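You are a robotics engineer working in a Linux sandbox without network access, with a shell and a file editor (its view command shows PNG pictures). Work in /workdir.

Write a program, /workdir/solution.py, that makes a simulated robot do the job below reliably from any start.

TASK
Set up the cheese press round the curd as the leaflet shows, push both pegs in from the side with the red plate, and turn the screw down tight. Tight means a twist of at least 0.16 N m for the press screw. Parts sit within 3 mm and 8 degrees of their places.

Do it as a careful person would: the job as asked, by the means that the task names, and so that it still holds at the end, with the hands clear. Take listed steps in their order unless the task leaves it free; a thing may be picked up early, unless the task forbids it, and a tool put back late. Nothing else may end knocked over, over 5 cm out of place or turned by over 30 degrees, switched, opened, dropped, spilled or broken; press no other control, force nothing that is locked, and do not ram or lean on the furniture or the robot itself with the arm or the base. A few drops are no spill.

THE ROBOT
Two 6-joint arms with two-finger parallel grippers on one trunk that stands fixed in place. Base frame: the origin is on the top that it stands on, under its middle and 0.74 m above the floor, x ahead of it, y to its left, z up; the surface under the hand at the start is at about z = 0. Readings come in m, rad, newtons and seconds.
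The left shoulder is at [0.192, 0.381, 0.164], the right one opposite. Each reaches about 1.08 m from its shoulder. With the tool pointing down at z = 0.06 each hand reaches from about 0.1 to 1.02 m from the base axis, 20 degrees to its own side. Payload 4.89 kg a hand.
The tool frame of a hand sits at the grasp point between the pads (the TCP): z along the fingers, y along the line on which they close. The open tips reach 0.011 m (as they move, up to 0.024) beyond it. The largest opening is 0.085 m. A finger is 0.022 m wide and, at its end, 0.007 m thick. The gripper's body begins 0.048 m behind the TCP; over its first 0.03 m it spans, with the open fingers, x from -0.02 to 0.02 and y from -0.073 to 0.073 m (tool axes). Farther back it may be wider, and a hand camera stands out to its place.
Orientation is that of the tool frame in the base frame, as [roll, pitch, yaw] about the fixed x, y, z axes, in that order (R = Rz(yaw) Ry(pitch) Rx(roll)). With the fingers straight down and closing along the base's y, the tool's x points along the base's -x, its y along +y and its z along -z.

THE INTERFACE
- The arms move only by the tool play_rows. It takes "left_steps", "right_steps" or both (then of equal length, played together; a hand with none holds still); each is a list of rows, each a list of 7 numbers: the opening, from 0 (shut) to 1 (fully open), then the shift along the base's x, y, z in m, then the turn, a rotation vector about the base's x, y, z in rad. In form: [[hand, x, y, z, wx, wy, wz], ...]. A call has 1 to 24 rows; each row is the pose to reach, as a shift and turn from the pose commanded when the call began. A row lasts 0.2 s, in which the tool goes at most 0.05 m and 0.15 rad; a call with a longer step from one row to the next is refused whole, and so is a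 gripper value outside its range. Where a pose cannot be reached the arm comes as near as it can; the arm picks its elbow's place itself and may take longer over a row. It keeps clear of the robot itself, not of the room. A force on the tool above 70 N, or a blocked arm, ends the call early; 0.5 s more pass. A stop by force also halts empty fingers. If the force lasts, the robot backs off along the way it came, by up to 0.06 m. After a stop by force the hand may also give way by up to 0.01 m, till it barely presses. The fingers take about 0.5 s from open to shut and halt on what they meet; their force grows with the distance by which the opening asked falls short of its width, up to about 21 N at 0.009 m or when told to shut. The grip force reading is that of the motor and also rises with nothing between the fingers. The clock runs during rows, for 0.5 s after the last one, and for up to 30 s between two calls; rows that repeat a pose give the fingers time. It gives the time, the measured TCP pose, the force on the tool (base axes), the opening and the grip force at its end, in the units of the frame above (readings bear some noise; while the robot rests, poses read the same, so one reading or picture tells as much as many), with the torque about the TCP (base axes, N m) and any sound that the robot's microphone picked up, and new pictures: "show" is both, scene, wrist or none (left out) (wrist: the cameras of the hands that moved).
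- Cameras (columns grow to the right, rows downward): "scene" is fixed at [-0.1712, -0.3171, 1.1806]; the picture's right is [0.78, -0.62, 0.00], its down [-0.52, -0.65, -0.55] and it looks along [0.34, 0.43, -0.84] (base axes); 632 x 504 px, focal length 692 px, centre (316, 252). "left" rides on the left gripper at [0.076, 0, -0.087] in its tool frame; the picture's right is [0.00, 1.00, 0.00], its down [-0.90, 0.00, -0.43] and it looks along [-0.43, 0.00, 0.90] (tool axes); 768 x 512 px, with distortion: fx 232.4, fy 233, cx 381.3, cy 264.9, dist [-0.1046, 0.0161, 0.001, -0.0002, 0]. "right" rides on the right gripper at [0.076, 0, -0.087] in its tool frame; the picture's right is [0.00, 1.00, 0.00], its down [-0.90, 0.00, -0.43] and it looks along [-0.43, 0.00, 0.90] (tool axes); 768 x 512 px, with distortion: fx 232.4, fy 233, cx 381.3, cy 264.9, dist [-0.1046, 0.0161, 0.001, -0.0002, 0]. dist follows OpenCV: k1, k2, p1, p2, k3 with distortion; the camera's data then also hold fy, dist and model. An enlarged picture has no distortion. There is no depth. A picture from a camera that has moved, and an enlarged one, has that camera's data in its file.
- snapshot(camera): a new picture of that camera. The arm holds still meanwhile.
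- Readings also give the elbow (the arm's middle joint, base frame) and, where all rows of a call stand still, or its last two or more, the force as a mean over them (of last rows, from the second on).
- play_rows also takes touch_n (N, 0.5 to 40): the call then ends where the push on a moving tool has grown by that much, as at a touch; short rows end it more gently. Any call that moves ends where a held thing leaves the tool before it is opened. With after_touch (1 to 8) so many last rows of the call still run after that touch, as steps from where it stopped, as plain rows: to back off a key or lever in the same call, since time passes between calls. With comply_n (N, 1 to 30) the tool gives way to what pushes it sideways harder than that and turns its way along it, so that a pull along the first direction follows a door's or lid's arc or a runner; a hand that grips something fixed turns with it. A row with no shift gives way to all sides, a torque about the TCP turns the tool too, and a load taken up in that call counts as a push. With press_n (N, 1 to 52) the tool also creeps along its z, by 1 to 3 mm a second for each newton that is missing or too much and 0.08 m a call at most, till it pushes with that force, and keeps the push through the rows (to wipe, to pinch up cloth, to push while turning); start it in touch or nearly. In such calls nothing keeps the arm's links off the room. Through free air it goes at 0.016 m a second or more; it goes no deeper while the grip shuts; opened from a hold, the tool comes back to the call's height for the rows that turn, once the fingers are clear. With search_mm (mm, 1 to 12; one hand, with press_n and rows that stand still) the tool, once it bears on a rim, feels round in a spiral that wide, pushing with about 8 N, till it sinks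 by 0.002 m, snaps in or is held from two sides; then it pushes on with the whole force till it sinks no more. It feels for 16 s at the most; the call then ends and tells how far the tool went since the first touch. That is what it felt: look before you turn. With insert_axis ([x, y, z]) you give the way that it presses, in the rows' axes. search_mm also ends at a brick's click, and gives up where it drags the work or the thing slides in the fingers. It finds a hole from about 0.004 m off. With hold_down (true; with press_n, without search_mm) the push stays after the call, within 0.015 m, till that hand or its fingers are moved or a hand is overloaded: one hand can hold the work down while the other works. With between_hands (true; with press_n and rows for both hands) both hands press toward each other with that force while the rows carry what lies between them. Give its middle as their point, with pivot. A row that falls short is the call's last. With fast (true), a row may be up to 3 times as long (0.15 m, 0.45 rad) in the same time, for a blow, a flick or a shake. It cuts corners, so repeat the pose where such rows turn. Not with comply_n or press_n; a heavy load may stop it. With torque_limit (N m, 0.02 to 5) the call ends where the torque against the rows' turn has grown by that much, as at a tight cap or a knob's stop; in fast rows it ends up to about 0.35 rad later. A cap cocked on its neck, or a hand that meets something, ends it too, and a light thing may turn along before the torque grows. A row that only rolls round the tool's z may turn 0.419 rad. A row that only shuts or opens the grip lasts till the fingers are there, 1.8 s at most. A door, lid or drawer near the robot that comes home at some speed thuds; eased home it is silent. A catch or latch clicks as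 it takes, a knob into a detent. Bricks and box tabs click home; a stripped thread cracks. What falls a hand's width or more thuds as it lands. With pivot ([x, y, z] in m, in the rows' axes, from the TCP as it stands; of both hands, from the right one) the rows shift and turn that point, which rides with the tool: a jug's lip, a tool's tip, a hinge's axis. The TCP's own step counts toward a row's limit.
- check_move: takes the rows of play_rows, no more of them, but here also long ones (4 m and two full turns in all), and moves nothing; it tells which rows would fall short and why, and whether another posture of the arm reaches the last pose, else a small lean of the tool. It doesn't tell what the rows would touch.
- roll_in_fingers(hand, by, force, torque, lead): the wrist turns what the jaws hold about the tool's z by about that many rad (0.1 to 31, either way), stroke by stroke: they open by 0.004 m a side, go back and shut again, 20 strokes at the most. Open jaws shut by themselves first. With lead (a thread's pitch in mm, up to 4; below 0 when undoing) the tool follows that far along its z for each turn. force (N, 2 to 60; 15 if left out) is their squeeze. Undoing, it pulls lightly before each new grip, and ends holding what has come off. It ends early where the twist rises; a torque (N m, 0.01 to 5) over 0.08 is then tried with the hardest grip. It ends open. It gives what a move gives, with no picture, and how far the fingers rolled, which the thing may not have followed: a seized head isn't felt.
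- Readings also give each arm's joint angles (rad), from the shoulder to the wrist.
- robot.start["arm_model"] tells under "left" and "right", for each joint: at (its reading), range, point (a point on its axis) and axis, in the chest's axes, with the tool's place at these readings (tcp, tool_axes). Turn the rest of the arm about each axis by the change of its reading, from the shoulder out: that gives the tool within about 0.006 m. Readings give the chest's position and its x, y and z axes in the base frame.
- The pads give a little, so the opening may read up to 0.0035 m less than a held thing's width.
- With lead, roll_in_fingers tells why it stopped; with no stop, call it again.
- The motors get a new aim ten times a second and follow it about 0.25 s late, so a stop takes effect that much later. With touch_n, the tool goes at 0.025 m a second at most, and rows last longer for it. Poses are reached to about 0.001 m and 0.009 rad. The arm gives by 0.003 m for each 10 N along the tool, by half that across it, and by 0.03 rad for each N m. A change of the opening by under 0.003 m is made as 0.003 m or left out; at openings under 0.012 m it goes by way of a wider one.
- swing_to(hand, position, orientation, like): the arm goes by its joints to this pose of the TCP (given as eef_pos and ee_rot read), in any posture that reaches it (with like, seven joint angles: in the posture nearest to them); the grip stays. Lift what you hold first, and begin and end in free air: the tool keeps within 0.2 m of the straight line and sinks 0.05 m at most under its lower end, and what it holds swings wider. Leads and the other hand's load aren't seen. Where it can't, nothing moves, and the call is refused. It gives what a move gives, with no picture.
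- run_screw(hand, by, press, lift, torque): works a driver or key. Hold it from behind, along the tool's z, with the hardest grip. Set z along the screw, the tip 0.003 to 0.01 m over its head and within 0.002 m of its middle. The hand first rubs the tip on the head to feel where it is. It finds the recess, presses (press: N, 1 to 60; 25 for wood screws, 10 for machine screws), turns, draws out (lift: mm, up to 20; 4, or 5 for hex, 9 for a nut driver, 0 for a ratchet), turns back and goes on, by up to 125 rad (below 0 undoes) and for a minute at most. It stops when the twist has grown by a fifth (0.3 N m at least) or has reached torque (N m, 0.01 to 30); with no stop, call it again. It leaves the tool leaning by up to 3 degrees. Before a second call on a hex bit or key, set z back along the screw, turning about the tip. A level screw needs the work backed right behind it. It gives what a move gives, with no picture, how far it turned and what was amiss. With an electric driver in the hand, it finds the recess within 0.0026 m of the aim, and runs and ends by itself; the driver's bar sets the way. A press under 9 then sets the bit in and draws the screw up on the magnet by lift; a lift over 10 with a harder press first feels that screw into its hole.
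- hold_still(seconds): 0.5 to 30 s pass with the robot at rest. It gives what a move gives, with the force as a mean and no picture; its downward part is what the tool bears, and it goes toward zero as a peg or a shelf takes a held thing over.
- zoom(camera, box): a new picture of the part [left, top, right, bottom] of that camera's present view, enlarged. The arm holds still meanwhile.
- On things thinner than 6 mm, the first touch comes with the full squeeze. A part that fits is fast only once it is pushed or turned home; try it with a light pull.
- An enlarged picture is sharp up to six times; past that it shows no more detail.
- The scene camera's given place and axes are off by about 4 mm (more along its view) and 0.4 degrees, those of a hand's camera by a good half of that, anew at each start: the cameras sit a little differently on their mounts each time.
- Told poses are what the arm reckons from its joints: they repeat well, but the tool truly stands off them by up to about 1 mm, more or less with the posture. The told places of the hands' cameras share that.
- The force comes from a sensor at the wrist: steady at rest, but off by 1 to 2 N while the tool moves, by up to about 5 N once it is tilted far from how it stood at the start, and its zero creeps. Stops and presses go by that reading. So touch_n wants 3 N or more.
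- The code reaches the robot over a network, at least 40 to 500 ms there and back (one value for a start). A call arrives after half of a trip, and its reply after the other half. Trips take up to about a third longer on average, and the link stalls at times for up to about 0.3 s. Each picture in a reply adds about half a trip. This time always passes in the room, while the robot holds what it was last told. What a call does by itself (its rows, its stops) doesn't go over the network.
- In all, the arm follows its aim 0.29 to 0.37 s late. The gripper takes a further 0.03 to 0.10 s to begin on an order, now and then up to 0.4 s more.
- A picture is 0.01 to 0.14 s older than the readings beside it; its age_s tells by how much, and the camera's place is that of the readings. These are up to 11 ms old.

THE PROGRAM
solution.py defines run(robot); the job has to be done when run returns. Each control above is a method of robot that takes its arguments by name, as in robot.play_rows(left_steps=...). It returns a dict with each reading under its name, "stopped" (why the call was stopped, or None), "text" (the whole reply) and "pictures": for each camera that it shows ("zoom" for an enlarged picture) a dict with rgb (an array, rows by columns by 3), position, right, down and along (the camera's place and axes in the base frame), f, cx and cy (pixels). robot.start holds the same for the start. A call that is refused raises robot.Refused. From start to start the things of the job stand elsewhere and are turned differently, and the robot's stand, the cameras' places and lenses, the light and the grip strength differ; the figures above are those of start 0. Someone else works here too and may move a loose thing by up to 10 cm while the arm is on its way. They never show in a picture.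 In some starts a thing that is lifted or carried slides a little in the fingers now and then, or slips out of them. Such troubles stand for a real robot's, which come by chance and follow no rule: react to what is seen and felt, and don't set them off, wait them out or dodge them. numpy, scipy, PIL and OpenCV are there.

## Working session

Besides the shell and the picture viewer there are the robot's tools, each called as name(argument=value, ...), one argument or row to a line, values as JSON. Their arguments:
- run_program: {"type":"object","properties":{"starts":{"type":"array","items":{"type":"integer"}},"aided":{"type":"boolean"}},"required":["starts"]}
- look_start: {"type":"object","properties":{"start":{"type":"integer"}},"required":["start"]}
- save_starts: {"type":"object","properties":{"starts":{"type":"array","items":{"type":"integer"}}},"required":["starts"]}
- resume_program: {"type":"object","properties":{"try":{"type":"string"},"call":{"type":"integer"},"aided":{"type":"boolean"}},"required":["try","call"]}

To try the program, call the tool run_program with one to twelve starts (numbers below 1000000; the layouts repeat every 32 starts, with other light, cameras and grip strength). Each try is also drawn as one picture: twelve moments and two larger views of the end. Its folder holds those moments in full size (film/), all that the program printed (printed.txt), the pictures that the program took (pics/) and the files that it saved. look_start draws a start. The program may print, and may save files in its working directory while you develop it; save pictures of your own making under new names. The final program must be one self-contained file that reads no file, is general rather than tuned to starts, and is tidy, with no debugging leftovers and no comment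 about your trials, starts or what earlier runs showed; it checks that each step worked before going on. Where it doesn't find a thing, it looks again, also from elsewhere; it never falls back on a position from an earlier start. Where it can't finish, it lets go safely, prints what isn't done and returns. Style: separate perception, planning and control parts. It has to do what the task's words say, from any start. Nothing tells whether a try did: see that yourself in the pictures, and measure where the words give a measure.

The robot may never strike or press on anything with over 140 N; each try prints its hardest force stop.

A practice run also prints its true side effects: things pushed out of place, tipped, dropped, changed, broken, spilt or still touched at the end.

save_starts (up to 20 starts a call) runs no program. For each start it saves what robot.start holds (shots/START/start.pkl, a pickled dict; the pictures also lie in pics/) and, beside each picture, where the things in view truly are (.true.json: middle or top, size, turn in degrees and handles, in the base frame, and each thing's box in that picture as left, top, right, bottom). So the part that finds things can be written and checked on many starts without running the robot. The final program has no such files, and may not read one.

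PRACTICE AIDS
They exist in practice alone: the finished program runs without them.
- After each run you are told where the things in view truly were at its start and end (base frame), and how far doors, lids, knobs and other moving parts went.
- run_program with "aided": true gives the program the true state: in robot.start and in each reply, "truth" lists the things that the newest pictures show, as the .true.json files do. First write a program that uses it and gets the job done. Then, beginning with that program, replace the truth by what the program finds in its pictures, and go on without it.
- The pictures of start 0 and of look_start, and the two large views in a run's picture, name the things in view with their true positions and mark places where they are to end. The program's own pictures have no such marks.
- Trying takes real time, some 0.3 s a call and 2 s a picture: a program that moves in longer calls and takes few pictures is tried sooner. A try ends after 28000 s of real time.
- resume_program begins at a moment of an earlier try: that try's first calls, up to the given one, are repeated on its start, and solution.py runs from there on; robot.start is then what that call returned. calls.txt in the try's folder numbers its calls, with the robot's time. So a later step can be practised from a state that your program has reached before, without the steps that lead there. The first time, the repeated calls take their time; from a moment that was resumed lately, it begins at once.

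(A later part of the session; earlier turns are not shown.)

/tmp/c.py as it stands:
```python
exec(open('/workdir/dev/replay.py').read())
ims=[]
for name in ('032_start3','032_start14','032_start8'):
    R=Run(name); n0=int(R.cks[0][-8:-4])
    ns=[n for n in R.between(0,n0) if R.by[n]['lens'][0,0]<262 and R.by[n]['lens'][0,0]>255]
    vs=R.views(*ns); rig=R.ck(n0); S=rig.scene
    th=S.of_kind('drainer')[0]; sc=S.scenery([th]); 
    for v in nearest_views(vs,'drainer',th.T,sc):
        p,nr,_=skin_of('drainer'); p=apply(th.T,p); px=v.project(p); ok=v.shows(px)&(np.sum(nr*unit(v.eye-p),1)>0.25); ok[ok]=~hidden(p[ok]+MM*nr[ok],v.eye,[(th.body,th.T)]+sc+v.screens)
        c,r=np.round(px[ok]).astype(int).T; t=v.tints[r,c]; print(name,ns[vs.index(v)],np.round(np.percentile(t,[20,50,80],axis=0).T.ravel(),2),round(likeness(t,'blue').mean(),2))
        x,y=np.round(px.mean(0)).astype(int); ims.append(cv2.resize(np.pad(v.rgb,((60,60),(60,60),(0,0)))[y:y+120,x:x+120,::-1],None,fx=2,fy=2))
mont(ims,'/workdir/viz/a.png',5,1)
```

View /workdir/viz/a.png

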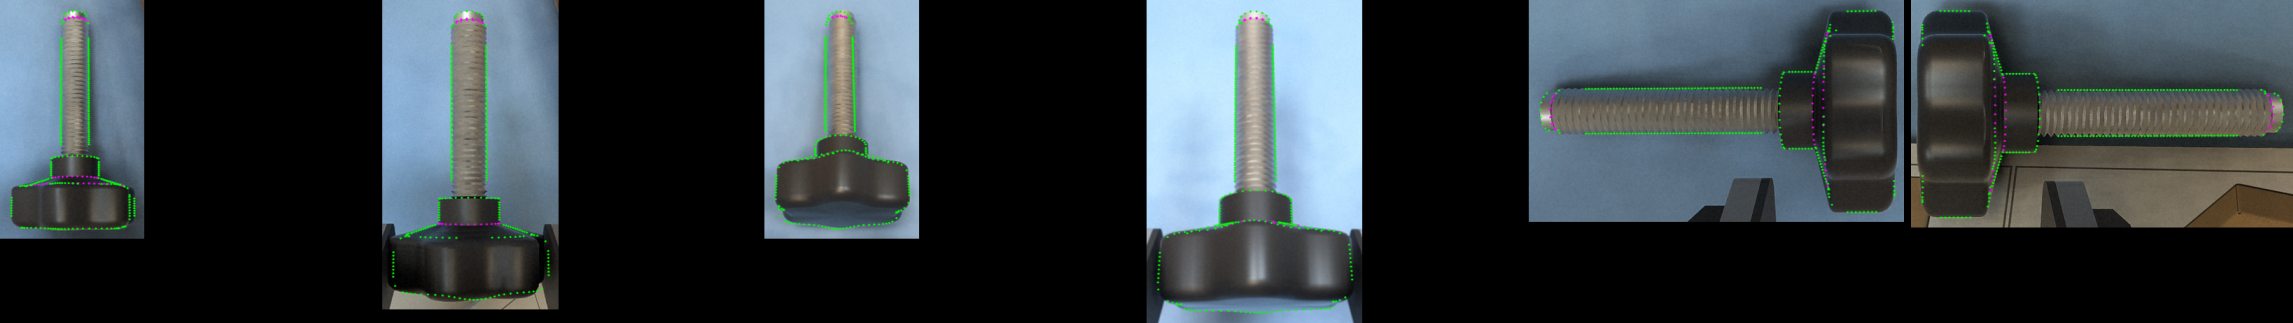

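```bash
cd /workdir && sed -i "s/^        c,r=np.round/        if not ok.any(): continue\n        c,r=np.round/; s/'032_start14','032_start8'/'032_start14'/" /tmp/c.py && python /tmp/c.py >/dev/null
```

```text
(no output)
```

View /workdir/viz/a.png

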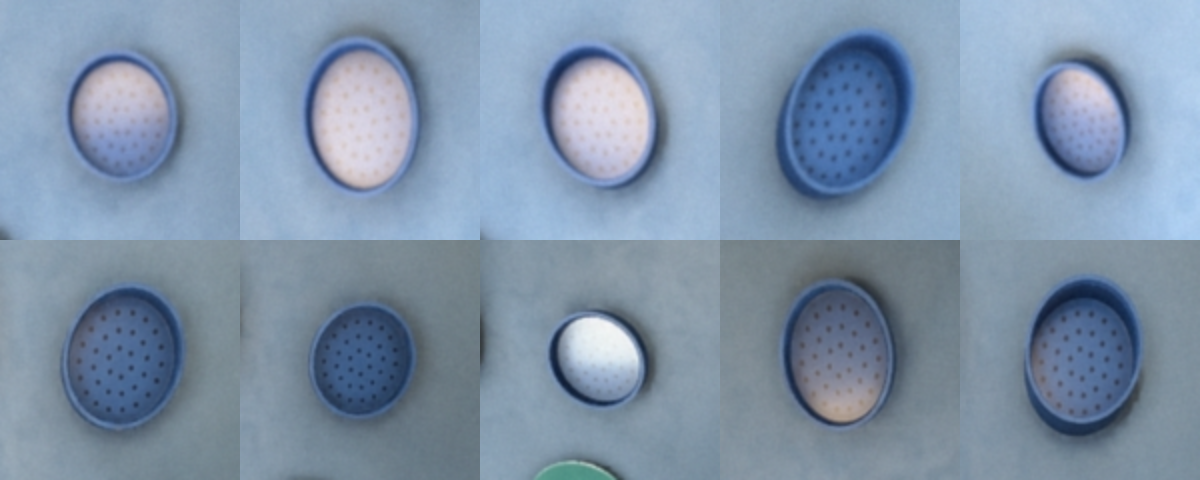

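```bash
cd /workdir && wc -l src/*.py && cat src/24_parts.py
```

```text
    12 src/00_head.py
    82 src/10_geometry.py
   298 src/20_solids.py
   103 src/22_robot_shapes.py
   131 src/24_parts.py
   246 src/30_camera.py
   271 src/34_finder.py
   220 src/40_scene.py
    86 src/50_kinematics.py
   143 src/52_routes.py
    75 src/54_grasps.py
   102 src/55_places.py
   191 src/56_transfers.py
   239 src/60_arm.py
   159 src/70_looking.py
   301 src/80_skills.py
   121 src/90_main.py
  2780 total
# ======================================================================================
# The kit: each part's shape in millimetres, with z up as it stands in the finished press
# ======================================================================================


def profile(colour, *vertices, place=None):
    return Lathe([tuple(MM * v for v in vertex) for vertex in vertices], colour, place)


def plank(half_x, half_y, low, high, colour="wood", x=0.0, y=0.0, radius=0.0, bevel=None, place=None):
    return Block(MM * np.array([x - half_x, y - half_y, low]), MM * np.array([x + half_x, y + half_y, high]),
                 colour, MM * radius, bevel and tuple(MM * v for v in bevel), place)


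def tipped(degrees, axis=X):
    return turn(axis, np.radians(degrees))


BASE_TOP, POST_SPAN = 0.036, 0.088
POST_FOOT, POST_SHOULDER, POST_HOLE = 0.024, 0.143, 0.171
BEAM_SIDE, PEG_SHAFT, PEG_LENGTH = 0.018, 0.0452, 0.0612
SCREW_KNOB, SCREW_PITCH = 0.08, 1.75 * MM
CURD_WIDTH = 0.056

BODIES = {
    "base": Body([plank(118, 68, 0, 36, radius=3), plank(40, 0.4, 6, 30, "red", y=-68),
                  profile("wood", (52, 36), (56.8, 36), (56, 40.8), (53.4, 40.8), (52, 38))],
                 [plank(9, 10.1, 11, 36, x=x) for x in (-88, 88)]),
    "dish": Body([profile("steel", (0, 0), (50, 0), (58, 24), (55.8, 24), (48.6, 3.8), (42, 3.8), (41.2, 7.9),
                          (39.8, 7.9), (38.8, 3.8), (0, 3.8))]),
    "drainer": Body([profile("blue", (0, 0), (38, 0), (38, 18), (35.3, 18), (34.1, 16), (34.1, 5), (0, 5))]),
    "curd": Body([profile("cream", (0, 0), (28, 0, 3.9), (28, 36, 3.9), (0, 36))]),
    "hoop": Body([profile("white", (29.8, 0), (33.4, 0), (33.4, 51.8, 0.8), (29.8, 51.8))]),
    "follower": Body([profile("blue", (0, 0), (29.4, 0), (29.4, 10), (11, 10), (11, 30.5), (9.6, 33), (0, 33))]),
    "block": Body([profile("brown", (0, 11.7), (11.5, 11.7), (12, 0), (20, 0), (19.7, 24, 2.5), (0, 24)),
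                   profile("brass", (0, 24), (11, 24), (11, 25.6), (0, 25.6))]),
    "post": Body([plank(14, 15, 24, 143, radius=2), plank(8.7, 9.8, 0, 24), plank(9, 10, 143, 191, bevel=(1.9, 2.4))],
                 [profile(None, (0, -10), (4.1, -10), (4.1, 10), (0, 10), place=shift(POST_HOLE * Z) @ tipped(90))]),
    "beam": Body([plank(112, 18, 0, 23.5, radius=2),
                  profile("brass", (6.4, 23.5), (14, 23.5), (14, 28.2), (7.8, 28.2), (6.4, 26.2))],
                 [plank(9.3, 10.3, 0, 23.5, x=x) for x in (-88, 88)]
                 + [profile(None, (0, -1), (6.3, -1), (6.3, 30), (0, 30))]),
    "peg": Body([profile("red", (0, 0), (2.35, 0), (3.82, 4.5), (3.82, 45.2), (7.82, 45.2), (7.82, 58.4, 1), (6.6, 61.2),
                         (0, 61.2))], spacing=1.5 * MM),
    "screw": Body([profile("steel", (0, 0), (4.85, 0), (4.85, 2.4), (5.75, 3.4), (5.75, 60.5), (0, 60.5)),
                   profile("black", (0, 60.5), (9.7, 60.5), (9.7, 68.5), (20, 71.9), (0, 71.9)),
                   Star(25.55 * MM, 71.9 * MM, 88.1 * MM, 4 * MM, 6, 2.15 * MM, "black")], spacing=2 * MM),
    "leaflet": Body([plank(210, 152, -1, 0, "paper", y=152, place=shift(-0.0965 * Y) @ tipped(60.6)),
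                     plank(210, 73, 0, 80, None, y=23), plank(210, 42, 80, 160, None, y=38),
                     plank(210, 12, 160, 230, None, y=47)], spacing=10 * MM),
    "holder": Body([plank(88, 32, 0, 34, "brown", radius=2)], spacing=5 * MM),
    "rest": Body([plank(34, 30, 0, 5, "brown"), plank(34, 14, 5, 14, "brown", y=10)]),
    "saucer": Body([profile("green", (0, 0), (44, 0), (45.5, 8), (0, 8))]),
}

KIT = ("base", "dish", "drainer", "curd", "hoop", "follower", "block", "post", "post", "beam", "peg", "peg", "screw")
BYSTANDERS = ("leaflet", "leaflet", "holder", "rest", "saucer")

# How many equal turns about z leave a thing the same; the others are round.
FOLDS = {"base": 1, "post": 2, "beam": 2, "leaflet": 1, "holder": 2, "rest": 1}
REVERSIBLE = ("curd", "hoop")

# The ways in which a thing can rest besides upright.
TOPPLED = {"drainer": [tipped(180)], "curd": [tipped(90)], "hoop": [tipped(90)], "block": [tipped(90), tipped(180)],
           "follower": [tipped(132), tipped(180)], "post": [tipped(90), tipped(90, Y)],
           "peg": [tipped(83.7), tipped(180)], "screw": [tipped(75.3), tipped(180)]}


@lru_cache(None)
def skin_of(kind):
    """Points on a thing's outside, with their normals and colours."""
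    body = BODIES[kind]
    return body.skin(np.clip(body.radius / 14, 2 * MM, 20 * MM))


def lowest_point(kind, T):
    body = BODIES[kind]
    ridges = body.ridges
    return (apply(T, ridges.point)[:, 2] - ridges.radius).min()


def set_down(kind, R, floor=0.0):
    """The pose of a thing so turned, with its middle over the origin and its lowest point on a floor."""
    T = R @ shift(-BODIES[kind].middle)
    return shift((floor - lowest_point(kind, T)) * Z) @ T


@lru_cache(None)
def rests_of(kind):
    """The poses in which a thing rests on the bare table."""
    return [set_down(kind, R) for R in [np.eye(4)] + TOPPLED.get(kind, [])]


@lru_cache(None)
def perches_of(kind):
    """Poses, roughly, in which a thing that has fallen may lie on other things or lean against them."""
    if kind not in KIT[1:]:
        return []
    turns = [np.eye(4)] + TOPPLED.get(kind, [])
    slopes = [tipped(slope, Y if kind == "beam" else X) @ R for slope in (-50, -32, -15, 15, 32, 50) for R in turns[:3]]
    return ([set_down(kind, R, floor) for floor in (0.018, 0.038, 0.06, 0.085) for R in turns]
            + [set_down(kind, R, floor) for floor in (0.0, 0.036) for R in slopes])


def levelled(kind, T):
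    """The pose nearest to T, about the same middle, in which a thing would rest on a level surface."""
    up = T[2, :3]
    if kind in FOLDS:
        ups = np.vstack([np.eye(3), -np.eye(3)])
    else:
        heights = {sign * rest[2, 2] for rest in rests_of(kind) for sign in ((1, -1) if kind in REVERSIBLE else (1,))}
        ups = np.array([np.append(np.sqrt(1 - min(z * z, 1)) * unit(up[:2] + 1e-9), z) for z in heights])
    return T @ turn_about(BODIES[kind].middle, swing(ups[np.argmax(ups @ up)], up))


def leans(kind, T):
    """Whether a thing stands otherwise than it would on a level surface."""
    return not close_to(T, levelled(kind, T), np.inf, 0.05)


def symmetries(kind):
    """The turns that leave a thing the same."""
    count = FOLDS.get(kind, 24)
    turns = [turn(Z, 2 * np.pi * k / count) for k in range(count)]
    if kind in REVERSIBLE:
        turns += [T @ turn_about(BODIES[kind].middle, np.pi * X) for T in turns]
    return np.array(turns)


def corners_of(body, T):
    return apply(T, list(itertools.product(*zip(body.low, body.high))))
```

```bash
cd /workdir && cat src/30_camera.py src/34_finder.py
```

```text
# ======================================================================================
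# Perception: pictures, and fitting the models' edges to them
# ======================================================================================


# Ranges of warmth, greenness and brightness, as logarithms relative to the table's colour.
COLOURS = {"table": ((-0.14, 0.17), (-0.05, 0.05), (-1.0, 0.6)), "blue": ((-2, -0.14), (-0.12, 0.06), (-3, 1)),
           "green": ((-2, 0.1), (0.12, 1), (-2, 1)), "red": ((0.3, 3), (-1, -0.13), (-2, 1)),
           "wood": ((0.42, 1.3), (0.005, 0.17), (-1.0, 1)), "brass": ((0.35, 3), (0.0, 0.5), (-1.4, 1)),
           "brown": ((0.48, 1.4), (-0.12, -0.005), (-1.6, 0.1)), "cream": ((0.36, 0.72), (0.0, 0.09), (-0.6, 1)),
           "white": ((0.17, 0.5), (-0.04, 0.03), (-0.9, 1)), "paper": ((0.2, 0.7), (-0.04, 0.07), (-0.3, 1)),
           "steel": ((0.15, 0.62), (-0.045, 0.035), (-2, 1)), "black": ((-0.1, 0.58), (-0.08, 0.05), (-3, -0.55))}
COLOUR_SOFTNESS = (0.1, 0.025, 0.2)


def tints_of(rgb):
    r, g, b = np.moveaxis(np.log(np.asarray(rgb, np.float32) + 10), -1, 0)
    return np.stack([r - b, g - (r + b) / 2, (r + g + b) / 3], -1)


def likeness(tints, colour):
    """How well tints go with a colour, from 0 to 1."""
    (low, high), soft = np.float32(COLOURS[colour]).T, np.float32(COLOUR_SOFTNESS)
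    a, b, c = np.moveaxis(np.clip(np.minimum(tints - low, high - tints) / soft + 0.5, 0, 1), -1, 0)
    return a * b * c


class Camera:
    """A hand's camera: its lens, how it truly sits on its mount, and the tint in which it shows the table."""

    def __init__(self, picture):
        self.size = np.array(picture["rgb"].shape[1::-1])
        self.lens = np.array([[picture["f"], 0, picture["cx"]], [0, picture.get("fy", picture["f"]), picture["cy"]], [0, 0, 1]])
        self.distortion = np.array(picture.get("dist", np.zeros(5)), float)
        self.correction = np.eye(4)
        self.doubt = np.array([2.5 * MM] * 3 + [0.004] * 3)
        self.samples = []
        self.learn_table(picture["rgb"])

    def box_round(self, points):
        """The part of the plain picture to enlarge: round points in the mount's frame, or else all that is clear of the fingers."""
        low, high = self.size * [0.125, 0], self.size * [0.875, 0.75]
        if points is not None:
            points = np.maximum(apply(inverse(self.correction), points), [-np.inf, -np.inf, 0.01])
            pixels = cv2.projectPoints(points, np.zeros(3), np.zeros(3), self.lens, self.distortion)[0][:, 0]
            low, high = np.clip([pixels.min(0), pixels.max(0)], 0, self.size)
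        half = self.size * np.clip(((high - low) / self.size).max(), 1 / 6, 1) / 2
        middle = np.clip((low + high) / 2, half, self.size - half)
        return [int(round(v)) for v in (*(middle - half), *(middle + half))]

    def learn_table(self, rgb):
        tints = tints_of(rgb[::6, ::6]).reshape(-1, 3)
        self.samples.append(tints[(tints[:, 0] < -0.1) & (tints[:, 2] > 4.2)])

    def table_tint(self, tints):
        """The table's tint in one picture, whose exposure is its own."""
        table = np.median(np.vstack(self.samples), 0)
        tints = tints[::4, ::4].reshape(-1, 3)
        alike = (np.abs(tints - table) < (0.08, 0.03, 0.8)).all(1)
        return np.float32([*table[:2], np.percentile(tints[alike, 2], 60) if alike.mean() > 0.03 else table[2]])


class View:
    """One undistorted picture with its camera, the tools' poses and the robot's shapes at that moment."""

    def __init__(self, picture, camera, told, tools, screens):
        self.rgb = np.ascontiguousarray(picture["rgb"], np.uint8)
        self.camera, self.told, self.tools, self.screens = camera, told, tools, screens
        self.lens = np.array([[picture["f"], 0, picture["cx"] - 0.5], [0, picture["f"], picture["cy"] - 0.5], [0, 0, 1]])
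        self.size = np.array(self.rgb.shape[1::-1])
        self.levels = {}

    @property
    def pose(self):
        return self.told @ self.camera.correction

    @property
    def eye(self):
        return self.pose[:3, 3]

    @cached_property
    def tints(self):
        tints = tints_of(cv2.GaussianBlur(self.rgb, (0, 0), 0.8))
        return tints - self.camera.table_tint(tints)

    @cached_property
    def unscreened(self):
        """A mask of the pixels that show no part of the robot."""
        columns, rows = np.meshgrid(*[np.arange(3.5, n, 8) for n in self.size])
        rays = unit(np.stack([columns, rows, 1 + 0 * rows], -1).reshape(-1, 3) @ (self.pose[:3, :3] @ np.linalg.inv(self.lens)).T)
        far = np.minimum(self.eye[2] / np.maximum(-rays[:, 2], 1e-3), 0.85)[:, None]
        robot = hidden(self.eye + far * rays, self.eye, self.screens) | hidden(self.eye + 0.16 * rays, self.eye, self.screens)
        robot = cv2.dilate(robot.reshape(rows.shape).astype(np.float32), np.ones((3, 3)))
        return 1 - cv2.resize(robot, tuple(self.size), interpolation=cv2.INTER_LINEAR).round()

    def project(self, points):
        """Pixel positions of points; far outside the picture for those behind the camera."""
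        p = apply(inverse(self.pose), points) @ self.lens.T
        return np.where(p[..., 2:] > 0.01, p[..., :2] / np.maximum(p[..., 2:], 0.01), -1e4)

    def shows(self, pixels, border=2):
        return np.all((pixels >= border) & (pixels <= self.size - 1 - border), -1)

    def colours_at(self, pixels, blur):
        """Colours at an array of pixel positions, in the picture smoothed by about `blur` pixels."""
        level = max(0, int(round(2 * np.log2(max(blur, 0.7) / 0.7))))
        if level not in self.levels:
            self.levels[level] = cv2.GaussianBlur(self.rgb.astype(np.float32), (0, 0), 0.7 * 2 ** (level / 2))
        return cv2.remap(self.levels[level], pixels.astype(np.float32), None, cv2.INTER_LINEAR,
                         borderMode=cv2.BORDER_REPLICATE)


class Guess:
    """A body's pose, in the base frame or in the frame of the tool that carries it.

    `doubt` holds the spreads of its shift and turn along the axes of `pivot`."""

    def __init__(self, body, T, doubt, pivot=None, carrier=None):
        self.body, self.T, self.carrier = body, T, carrier
        self.doubt = np.asarray(doubt, float)
        self.pivot = shift(apply(T, body.middle)) if pivot is None else pivot
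        self.moved = np.zeros(6)
        self.support, self.seen = 0.0, 0.0

    def carried(self, view, T):
        return view.tools[self.carrier] @ T if self.carrier else T

    def move(self, step):
        self.T = self.pivot @ shift(step[:3]) @ turn(step[3:]) @ inverse(self.pivot) @ self.T
        self.pivot = self.pivot @ shift(step[:3])
        self.moved += step


Probes = namedtuple("Probes", "point slope weight scale offsets strength")


def probe_edges(view, body, T, screens, span):
    """Look for edges in the picture, up to `span` to each side of the body's visible outline."""
    outline = body.outline(apply(inverse(T), view.eye))
    point, tangent, normal = apply(T, outline.point), outline.tangent @ T[:3, :3].T, outline.normal @ T[:3, :3].T
    keep = view.shows(view.project(point), 4)
    keep[keep] = ~hidden(point[keep] + 0.3 * MM * normal[keep], view.eye, [(body, T)] + screens)
    if keep.sum() < 4:
        return None
    point, tangent, weight = point[keep], tangent[keep], outline.weight[keep]
    pixel = view.project(point)
    motion = np.stack([(view.project(point + 1e-5 * axis) - pixel) / 1e-5 for axis in np.eye(3)], -1)
    along = np.einsum("nij,nj->ni", motion, tangent)
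    across = unit(along)[:, ::-1] * [1, -1]
    slope = np.einsum("ni,nij->nj", across, motion)
    scale = np.linalg.norm(slope, axis=1)
    weight = weight * np.clip(np.linalg.norm(along, axis=1) / scale, 0, 1)

    reach = max(span * np.median(scale), 4.0)
    stride = max(reach / 24, 0.5)
    ticks = np.arange(-int(reach / stride) - 2, int(reach / stride) + 3) * stride
    rung = unit(along) * max(stride, min(0.4 * MM * np.median(scale), 2.5))
    profile = sum(view.colours_at((pixel + k * rung)[:, None] + ticks[:, None] * across[:, None], stride)
                  for k in (-1, 0, 1)) / 3
    profile = np.log(profile + 25)
    change = (profile[:, 2:] - profile[:, :-2]) / (2 * stride) * max(stride, 1.0)
    bright = change.mean(-1)
    contrast = np.sqrt(bright ** 2 + 3 * np.sum((change - bright[..., None]) ** 2, -1))
    before, here, after = contrast[:, :-2], contrast[:, 1:-1], contrast[:, 2:]
    peaks = np.where((here > before) & (here >= after), here, 0)
    best = np.argsort(-peaks, axis=1)[:, :6]
    before, here, after, peaks = (np.take_along_axis(a, best, 1) for a in (before, here, after, peaks))
    offsets = ticks[2:-2][best] + stride * np.clip(0.5 * (after - before) / (2 * here - before - after + 1e-9), -1, 1)
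    strength = peaks ** 2 / (peaks ** 2 + 0.025 ** 2) * np.sqrt(peaks / (peaks.max(1, keepdims=True) + 1e-9))
    return Probes(point, slope, weight, scale, offsets, strength)


def twist_slopes(probes, pivot):
    """How each probe's edge moves in the picture with a shift and turn along the pivot's axes."""
    lever = np.cross(probes.point - pivot[:3, 3], probes.slope)
    return np.hstack([probes.slope @ pivot[:3, :3], lever @ pivot[:3, :3]])


def fit_edges(guesses, views, scenery=(), spans=(6 * MM, 2.5 * MM, MM), cameras=()):
    """Move the guesses (and correct the given cameras) till their edges meet those in the views.

    Each guess is left with `support`, the share of its outline that was found."""
    doubt = np.concatenate([g.doubt for g in guesses] + [c.doubt for c in cameras])
    corrected = np.zeros(6 * len(cameras))
    for span in spans:
        found, rows, owner = [], [], []
        for view, (i, guess) in itertools.product(views, enumerate(guesses)):
            screens = [(g.body, g.carried(view, g.T)) for g in guesses if g is not guess] + list(scenery) + view.screens
            probes = probe_edges(view, guess.body, guess.carried(view, guess.T), screens, span)
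            if probes is not None:
                row = np.zeros((len(probes.point), len(doubt)))
                row[:, 6 * i:6 * i + 6] = twist_slopes(probes, guess.carried(view, guess.pivot))
                if view.camera in cameras:
                    column = 6 * (len(guesses) + cameras.index(view.camera))
                    row[:, column:column + 6] = -twist_slopes(probes, view.pose)
                found.append(probes)
                rows.append(row)
                owner += [i] * len(row)
        if not found:
            for guess in guesses:
                guess.support = guess.seen = 0.0
            return guesses
        probes, slopes, owner = join(found), np.vstack(rows), np.array(owner)
        moved = np.concatenate([g.moved for g in guesses] + [corrected])
        noise = np.hypot(0.4 * MM * probes.scale, 1.0)
        step = np.zeros(len(doubt))
        for width in np.geomspace(0.6 * span, 0.15 * span, 14):
            sigma = np.maximum(width * probes.scale, 0.9)
            share = probes.strength * np.exp(-0.5 * ((probes.offsets - (slopes @ step)[:, None]) / sigma[:, None]) ** 2)
            total = share.sum(1)
            target = np.sum(share * probes.offsets, 1) / (total + 1e-12)
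            weight = probes.weight * total / (total + 0.15) / (noise ** 2 + sigma ** 2)
            step = np.linalg.solve((slopes.T * weight) @ slopes + np.diag(doubt ** -2),
                                   slopes.T @ (weight * target) - moved * doubt ** -2)
        miss = np.abs(probes.offsets - (slopes @ step)[:, None]) / np.maximum(0.5 * MM * probes.scale, 1.2)[:, None]
        met = np.max(np.minimum(1.5 * probes.strength, 1) * np.exp(-0.5 * miss ** 4), 1)
        for i, guess in enumerate(guesses):
            guess.move(step[6 * i:6 * i + 6])
            weight = probes.weight[owner == i]
            guess.seen = weight.sum()
            guess.support = float(weight @ met[owner == i] / (guess.seen + 5))
        corrected += step[6 * len(guesses):]
        for camera, change in zip(cameras, step[6 * len(guesses):].reshape(-1, 6)):
            camera.correction = camera.correction @ shift(change[:3]) @ turn(change[3:])
    return guesses


def colour_votes(kind, T, view, scenery):
    """For the points of a thing's surface that a view should show: their colours, and how well the view agrees."""
    points, normals, colours = skin_of(kind)
    points, normals = apply(T, points), normals @ T[:3, :3].T
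    pixels = view.project(points)
    shown = view.shows(pixels) & (np.sum(normals * unit(view.eye - points), 1) > 0.25) & colours.astype(bool)
    shown[shown] = ~hidden(points[shown] + MM * normals[shown], view.eye, [(BODIES[kind], T)] + scenery + view.screens)
    columns, rows = np.round(pixels[shown]).astype(int).T
    tints, colours = view.tints[rows, columns], colours[shown]
    votes = np.zeros(len(colours))
    for colour in set(colours):
        votes[colours == colour] = likeness(tints[colours == colour], colour)
    return colours, votes


def colour_match(kind, T, views, scenery):
    """The share of a thing's surface that has the right colour in the views."""
    votes = np.concatenate([colour_votes(kind, T, view, scenery)[1] for view in views])
    return votes.sum() / (len(votes) + 2)
# ======================================================================================
# Perception: finding things on the table
# ======================================================================================

Sighting = namedtuple("Sighting", "kind T score support", defaults=(0.0, 0.0))

# A sighting with a score over SURE needs no second thought; one under DOUBTFUL is not believed.
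SURE, DOUBTFUL = 0.75, 0.5


def silhouette(view, sighting, grow=2):
    """A mask of the pixels that a thing covers, grown a little."""
    mask = np.zeros(view.size[::-1], np.float32)
    for solid in BODIES[sighting.kind].solids:
        pixels = view.project(apply(sighting.T, solid.hull))
        pixels = np.round(pixels[pixels[:, 0] > -1e4]).astype(np.int32)
        if solid.colour and len(pixels):
            cv2.fillConvexPoly(mask, cv2.convexHull(pixels), 1)
    return cv2.dilate(mask, np.ones((2 * grow + 1, 2 * grow + 1)))


def unexplained(view, known):
    """A mask of the pixels that show neither the robot nor a known thing in its own colours."""
    mask = view.unscreened.copy()
    for sighting in known:
        covered = silhouette(view, sighting) > 0
        colours = {solid.colour for solid in BODIES[sighting.kind].solids if solid.colour}
        mask[covered] *= 0 if "paper" in colours else 1 - np.max([likeness(view.tints[covered], c) for c in colours], 0)
    return mask


class Layers:
    """Level slices of the space over a part of the table, coloured as the unmasked parts of views show them."""

    def __init__(self, views, masks, low, high, cell=3 * MM):
        self.views, self.masks, self.low, self.cell = views, masks, np.asarray(low, float), cell
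        self.shape = tuple(np.round((high - self.low) / cell).astype(int))
        self.pictures, self.sheets = {None: masks}, {}

    def summed(self, pictures, z):
        """One picture for each view, laid on the level z and added up."""
        cells = np.array([[0, self.cell, self.low[0]], [self.cell, 0, self.low[1]], [0, 0, z], [0, 0, 1]])
        return sum(cv2.warpPerspective(picture, view.lens @ inverse(view.pose)[:3] @ cells, self.shape[::-1],
                                       flags=cv2.INTER_LINEAR | cv2.WARP_INVERSE_MAP)
                   for view, picture in zip(self.views, pictures))

    def sheet(self, colour, level):
        """For each cell of a level: the share of the views that show this colour there (None: their number)."""
        if colour not in self.pictures:
            self.pictures[colour] = [mask * likeness(view.tints, colour) for view, mask in zip(self.views, self.masks)]
        if (colour, level) not in self.sheets:
            total = self.summed(self.pictures[colour], level * self.cell)
            self.sheets[colour, level] = (total / (self.sheet(None, level) + 0.2) if colour else total).astype(np.float16)
        return self.sheets[colour, level]

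    @cached_property
    def table(self):
        """A mask of the cells that belong to the table: the floor beyond its edges has the colour of the kit's wood."""
        bare = np.argwhere(ndimage.binary_opening(self.sheet("table", 0) > 0.5, np.ones((4, 4))))
        mask = np.zeros(self.shape, np.uint8)
        if len(bare):
            cv2.fillConvexPoly(mask, cv2.convexHull(bare[:, ::-1].astype(np.int32)), 1)
        return mask > 0

    def match(self, template, cells, yaw):
        """How well a template fits with its middle over each of the cells."""
        points, colours, weights = template
        steps = np.round(apply(turn(Z, yaw), points) / self.cell).astype(int)
        score = np.zeros(len(cells[0]), np.float32)
        for (i, j, level), colour, weight in zip(steps, colours, weights):
            flat = (cells[0] + i) * self.shape[1] + cells[1] + j
            score += np.float32(weight) * self.sheet(colour, level).take(flat, mode="clip")
        return score


def template_of(kind, rest):
    """Points that should show the thing's colours (weights over 0) and points beside it that should not."""
    points, normals, colours = (a[skin_of(kind)[2].astype(bool)] for a in skin_of(kind))
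    reach = np.clip(BODIES[kind].radius / 8, 6 * MM, 0.02)
    points, normals = apply(rest, points), normals @ rest[:3, :3].T
    inside, beside = points - MM * normals, points + reach * unit(normals * [1, 1, 0])
    clear = cKDTree(points[:, :2]).query(beside[:, :2])[0] > 0.7 * reach
    groups = [(inside, np.flatnonzero(normals[:, 2] > -0.45), 1.0), (beside, np.flatnonzero(clear), -0.7)]
    rng = np.random.default_rng(0)
    groups = [(p, rng.permutation(chosen)[:60], weight) for p, chosen, weight in groups]
    return (np.vstack([p[chosen] for p, chosen, _ in groups]), np.concatenate([colours[chosen] for _, chosen, _ in groups]),
            np.concatenate([np.full(len(chosen), weight / max(len(chosen), 1)) for _, chosen, weight in groups]))


def candidates(layers, kind, rest, count):
    """Rough sightings: the poses of this way of resting that go best with the colours."""
    body, template = BODIES[kind], template_of(kind, rest)
    points, colours, weights = template
    k = np.argmin(np.hypot(points[:, 0], points[:, 1]) + (weights < 0) + (colours != Counter(colours).most_common(1)[0][0]))
    spread_by = int(np.hypot(*points[k, :2]) / layers.cell) + 1
    likely = ndimage.maximum_filter(layers.sheet(colours[k], round(points[k, 2] / layers.cell)) > 0.4, 2 * spread_by + 3)
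    stride = max(1, int(body.radius / 0.06))
    cells = tuple(stride * c for c in np.nonzero((likely & layers.table)[::stride, ::stride]))
    if not len(cells[0]):
        return []
    upright = abs(rest[2, 2]) > 0.99
    span = 2 * np.pi / (FOLDS.get(kind, np.inf) if upright else 1)
    width = np.hypot(points[:, 0], points[:, 1]).max()
    yaws = np.linspace(0, span, max(1, int(span * width / (2.2 * stride * layers.cell))), endpoint=False)
    scores = np.array([layers.match(template, cells, yaw) for yaw in yaws])
    places = np.column_stack(cells) * layers.cell + layers.low
    found = []
    while len(found) < count and scores.max() > 0.3:
        a, c = np.unravel_index(np.argmax(scores), scores.shape)
        found.append(Sighting(kind, shift(*places[c], 0) @ turn(Z, yaws[a]) @ rest, scores[a, c]))
        alike = np.abs(wrap(yaws - yaws[a])) < (4 if upright and kind != "rest" else 2.2)
        scores[np.ix_(alike, np.linalg.norm(places - places[c], axis=1) < 0.7 * width + 0.01)] = 0
    return found


def resting_guess(kind, T, spread=0.01, give=1.0):
    """A guess that a thing is about here and rests as it does now; `give` loosens its height and lean."""
    if not leans(kind, T):
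        T = levelled(kind, T)
    if abs(lowest_point(kind, T)) < 3 * MM:
        T = shift(-lowest_point(kind, T) * Z) @ T
    body, axis = BODIES[kind], T[:3, 2]
    middle = apply(T, body.middle)
    if abs(axis[2]) > 0.9:
        spin = 1e-4 if kind not in FOLDS and kind != "screw" else 0.2
        lean = 1e-5 if kind == "base" else 0.004 * give
        return Guess(body, T, [spread, spread, 0.7 * MM * give, lean, lean, spin], shift(*middle[:2], lowest_point(kind, T)))
    roll = 0.3 if kind == "screw" else 0.004 * give
    return Guess(body, T, [0.7 * MM * give, spread, spread, 0.2, 0.008 * give, roll], frame(middle, axis, Z))


def nearest_views(views, kind, T, scenery, count=5):
    """The views that show a thing best."""
    points = apply(T, skin_of(kind)[0][::len(skin_of(kind)[0]) // 12])

    def merit(view):
        pixels = view.project(points)
        shown = view.shows(pixels, 5)
        shown[shown] = view.unscreened[tuple(pixels[shown].astype(int).T[::-1])] > 0
        shown[shown] = ~hidden(points[shown], view.eye, scenery)
        return shown.mean() ** 2 * view.lens[0, 0] / np.linalg.norm(view.eye - points.mean(0)) * (shown.mean() > 0.3)

    merits = np.array([merit(view) for view in views])
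    return [views[i] for i in np.argsort(-merits)[:count] if merits[i] > 0]


def judge(kind, guess, views, scenery, spans):
    """Fits a guess to the views; the score tells how well the thing's edges and colours then agree."""
    if not views:
        return Sighting(kind, guess.T)
    fit_edges([guess], views, scenery, spans)
    return Sighting(kind, guess.T, guess.support * colour_match(kind, guess.T, views, scenery) ** 0.5, guess.support)


def settle(kind, T, views, scenery, spread=0.01, give=1.0):
    """Fits a resting thing to the views, from a pose that is off by about `spread`."""
    spans = (7 * MM, 3 * MM, 1.5 * MM) if spread > 5 * MM else (2 * spread + MM, 2 * MM, MM)
    return judge(kind, resting_guess(kind, T, spread, give), views, scenery, spans)


def best_of(sightings):
    return max(sightings, key=lambda sighting: sighting.score)


def unless_bettered(sighting, others, margin=0.02):
    """A sighting, or the best of the others if that is clearly better."""
    return best_of([sighting] + [other for other in others if other.score > sighting.score + margin])


def track(kind, T, views, scenery, spread, give=1.0):
    """Fits a resting thing that most likely is still where it was."""
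    stayed = judge(kind, resting_guess(kind, T, spread, give), views, scenery, (1.5 * MM, MM))
    return unless_bettered(stayed, [settle(kind, T, views, scenery, spread, give)])


def fit_held(kind, T, tool, gap, views, scenery):
    """Fits a part that was held at the pose T; it may since have slid or swung between the fingers."""
    pads = tool @ shift(0, 0, 0.01)
    doubt = np.array([2 * MM, 0.5 * MM, MM, 0.008, 0.04, 0.02])
    squeeze = tool @ np.diag([1, max(gap / CURD_WIDTH, 0.8) if kind == "curd" else 1, 1, 1]) @ inverse(tool)

    def fit(start, loose=1.0, spans=(4 * MM, 2 * MM, MM)):
        sighting = judge(kind, Guess(BODIES[kind], squeeze @ start, loose * doubt, pads), views, scenery, spans)
        P = inverse(squeeze) @ sighting.T
        return sighting._replace(T=frame(P[:3, 3], P[:3, 2], P[:3, 0]))

    best = fit(T)
    if kind == "screw":
        best = best_of([best] + [fit(T @ tipped(degrees, Z)) for degrees in (15, 30, 45)])
    if best.score < SURE:
        slides = [shift(MM * np.array(v)) for v in ((0, 0, 0), (0, 0, 6), (0, 0, 13), (7, 0, 0), (-7, 0, 0))]
        swings = [turn(Y, angle) for angle in (0.07, -0.07, 0.16, -0.16, 0.3, -0.3)]
        other = best_of(fit(pads @ slip @ inverse(pads) @ T, 3.0, (7 * MM, 3 * MM)) for slip in slides + swings)
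        best = unless_bettered(best, [fit(other.T)], 0.05)
    return best


def polish(sighting, views, scenery):
    """The best fit among a sighting and the poses that look much like it, propped-up ones included."""
    kind, best = sighting.kind, sighting
    views = nearest_views(views, kind, sighting.T, scenery)
    turns = {"post": (90, 45, 135) if sighting.T[2, 2] > 0.9 else (90,), "screw": (20, 40)}.get(kind, ())
    for degrees in turns:
        T = sighting.T @ tipped(degrees, Z)
        best = best_of([best, settle(kind, T, views, scenery)])
    propped = settle(kind, best.T, views, scenery, give=12)
    if propped.score > best.score + 0.06 and lowest_point(kind, propped.T) > -3 * MM:
        best = propped
    return best


def red_plate_seen(T, views, scenery):
    """In how many views the base's red plate shows where this pose has it; a part of it counts in proportion."""
    plate = apply(T, list(itertools.product(np.linspace(-0.035, 0.035, 8), [-0.0686], [0.011, 0.018, 0.025])))
    red = 0.0
    for view in views:
        pixels = view.project(plate)
        shown = view.shows(pixels) & (unit(plate - view.eye) @ T[:3, 1] > 0.1)
        shown[shown] = ~hidden(plate[shown], view.eye, scenery + view.screens)
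        columns, rows = np.round(pixels[shown]).astype(int).T
        red += likeness(view.tints[rows, columns], "red").sum() / len(plate)
    return red


def overlap(a, b):
    """How much two sighted things would stand in each other, from 0 to 1."""
    def share(p, q):
        points = apply(inverse(q.T) @ p.T, skin_of(p.kind)[0] - MM * skin_of(p.kind)[1])
        return np.mean(BODIES[q.kind].depth(points, MM) < 0)

    return max(share(a, b), share(b, a))


def find_things(views, wanted, known, low, high, least, propped=False):
    """Looks for things of the wanted kinds within a rectangle, flat on the table or else propped up on the known ones."""
    missing, found, fitted = Counter(wanted), [], []
    layers = Layers(views, [unexplained(view, known) for view in views], low, high)
    scenery = [(BODIES[sighting.kind], sighting.T) for sighting in known]
    for kind, count in missing.items():
        rough = [sighting for rest in (perches_of(kind) if propped else rests_of(kind))
                 for sighting in candidates(layers, kind, rest, count + 1)]
        rough = (s for s in sorted(rough, key=lambda s: -s.score) if not any(overlap(s, other) > 0.3 for other in known))
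        for _, T, *_ in itertools.islice(rough, 16):
            fitted.append(settle(kind, T, nearest_views(views, kind, T, scenery, 4), scenery, give=30 if propped else 1))
    for sighting in sorted(fitted, key=lambda sighting: -sighting.score):
        if missing[sighting.kind] and sighting.score > least - 0.2 and all(overlap(sighting, o) < 0.1 for o in known + found):
            sighting = polish(sighting, views, scenery + [(BODIES[other.kind], other.T) for other in found])
            if sighting.score > least:
                found.append(sighting)
                missing[sighting.kind] -= 1
    return found


def map_table(views, known, low, high, cell):
    """Where the table ends on the left, and over each cell the height of whatever unknown thing stands there."""
    masks = [view.unscreened * np.maximum(likeness(view.tints, "table"),
                                          1 - np.max([silhouette(view, sighting, 3) for sighting in known], 0)) for view in views]
    layers = Layers(views, masks, low, high, cell)
    seen, bare = layers.sheet(None, 0) > 0.9, layers.sheet("table", 0) > 0.5
    edge = np.flatnonzero(bare.sum(0) > 0.3 * seen.sum(0) + 10).max()
    heights = np.zeros(layers.shape)
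    for level in range(1, int(0.28 / cell)):
        count, table = layers.sheet(None, level).astype(float), layers.sheet("table", level)
        filled = table * (count + 0.2) < np.maximum(0.5, 0.12 * count)
        if level == 1:
            standing = ndimage.binary_opening(filled & (count > 1.5), np.ones((2, 2)))
            standing[:, edge - 2:] = standing[:int((-0.05 - low[0]) / cell)] = False
            near = ndimage.binary_dilation(standing, iterations=2)
        standing &= filled
        heights[standing | (near & filled & (count > 2.5) & (level * cell < 0.09))] = (level + 0.5) * cell
    return low[1] + edge * cell, heights + 0.005 * (heights > 0)
```

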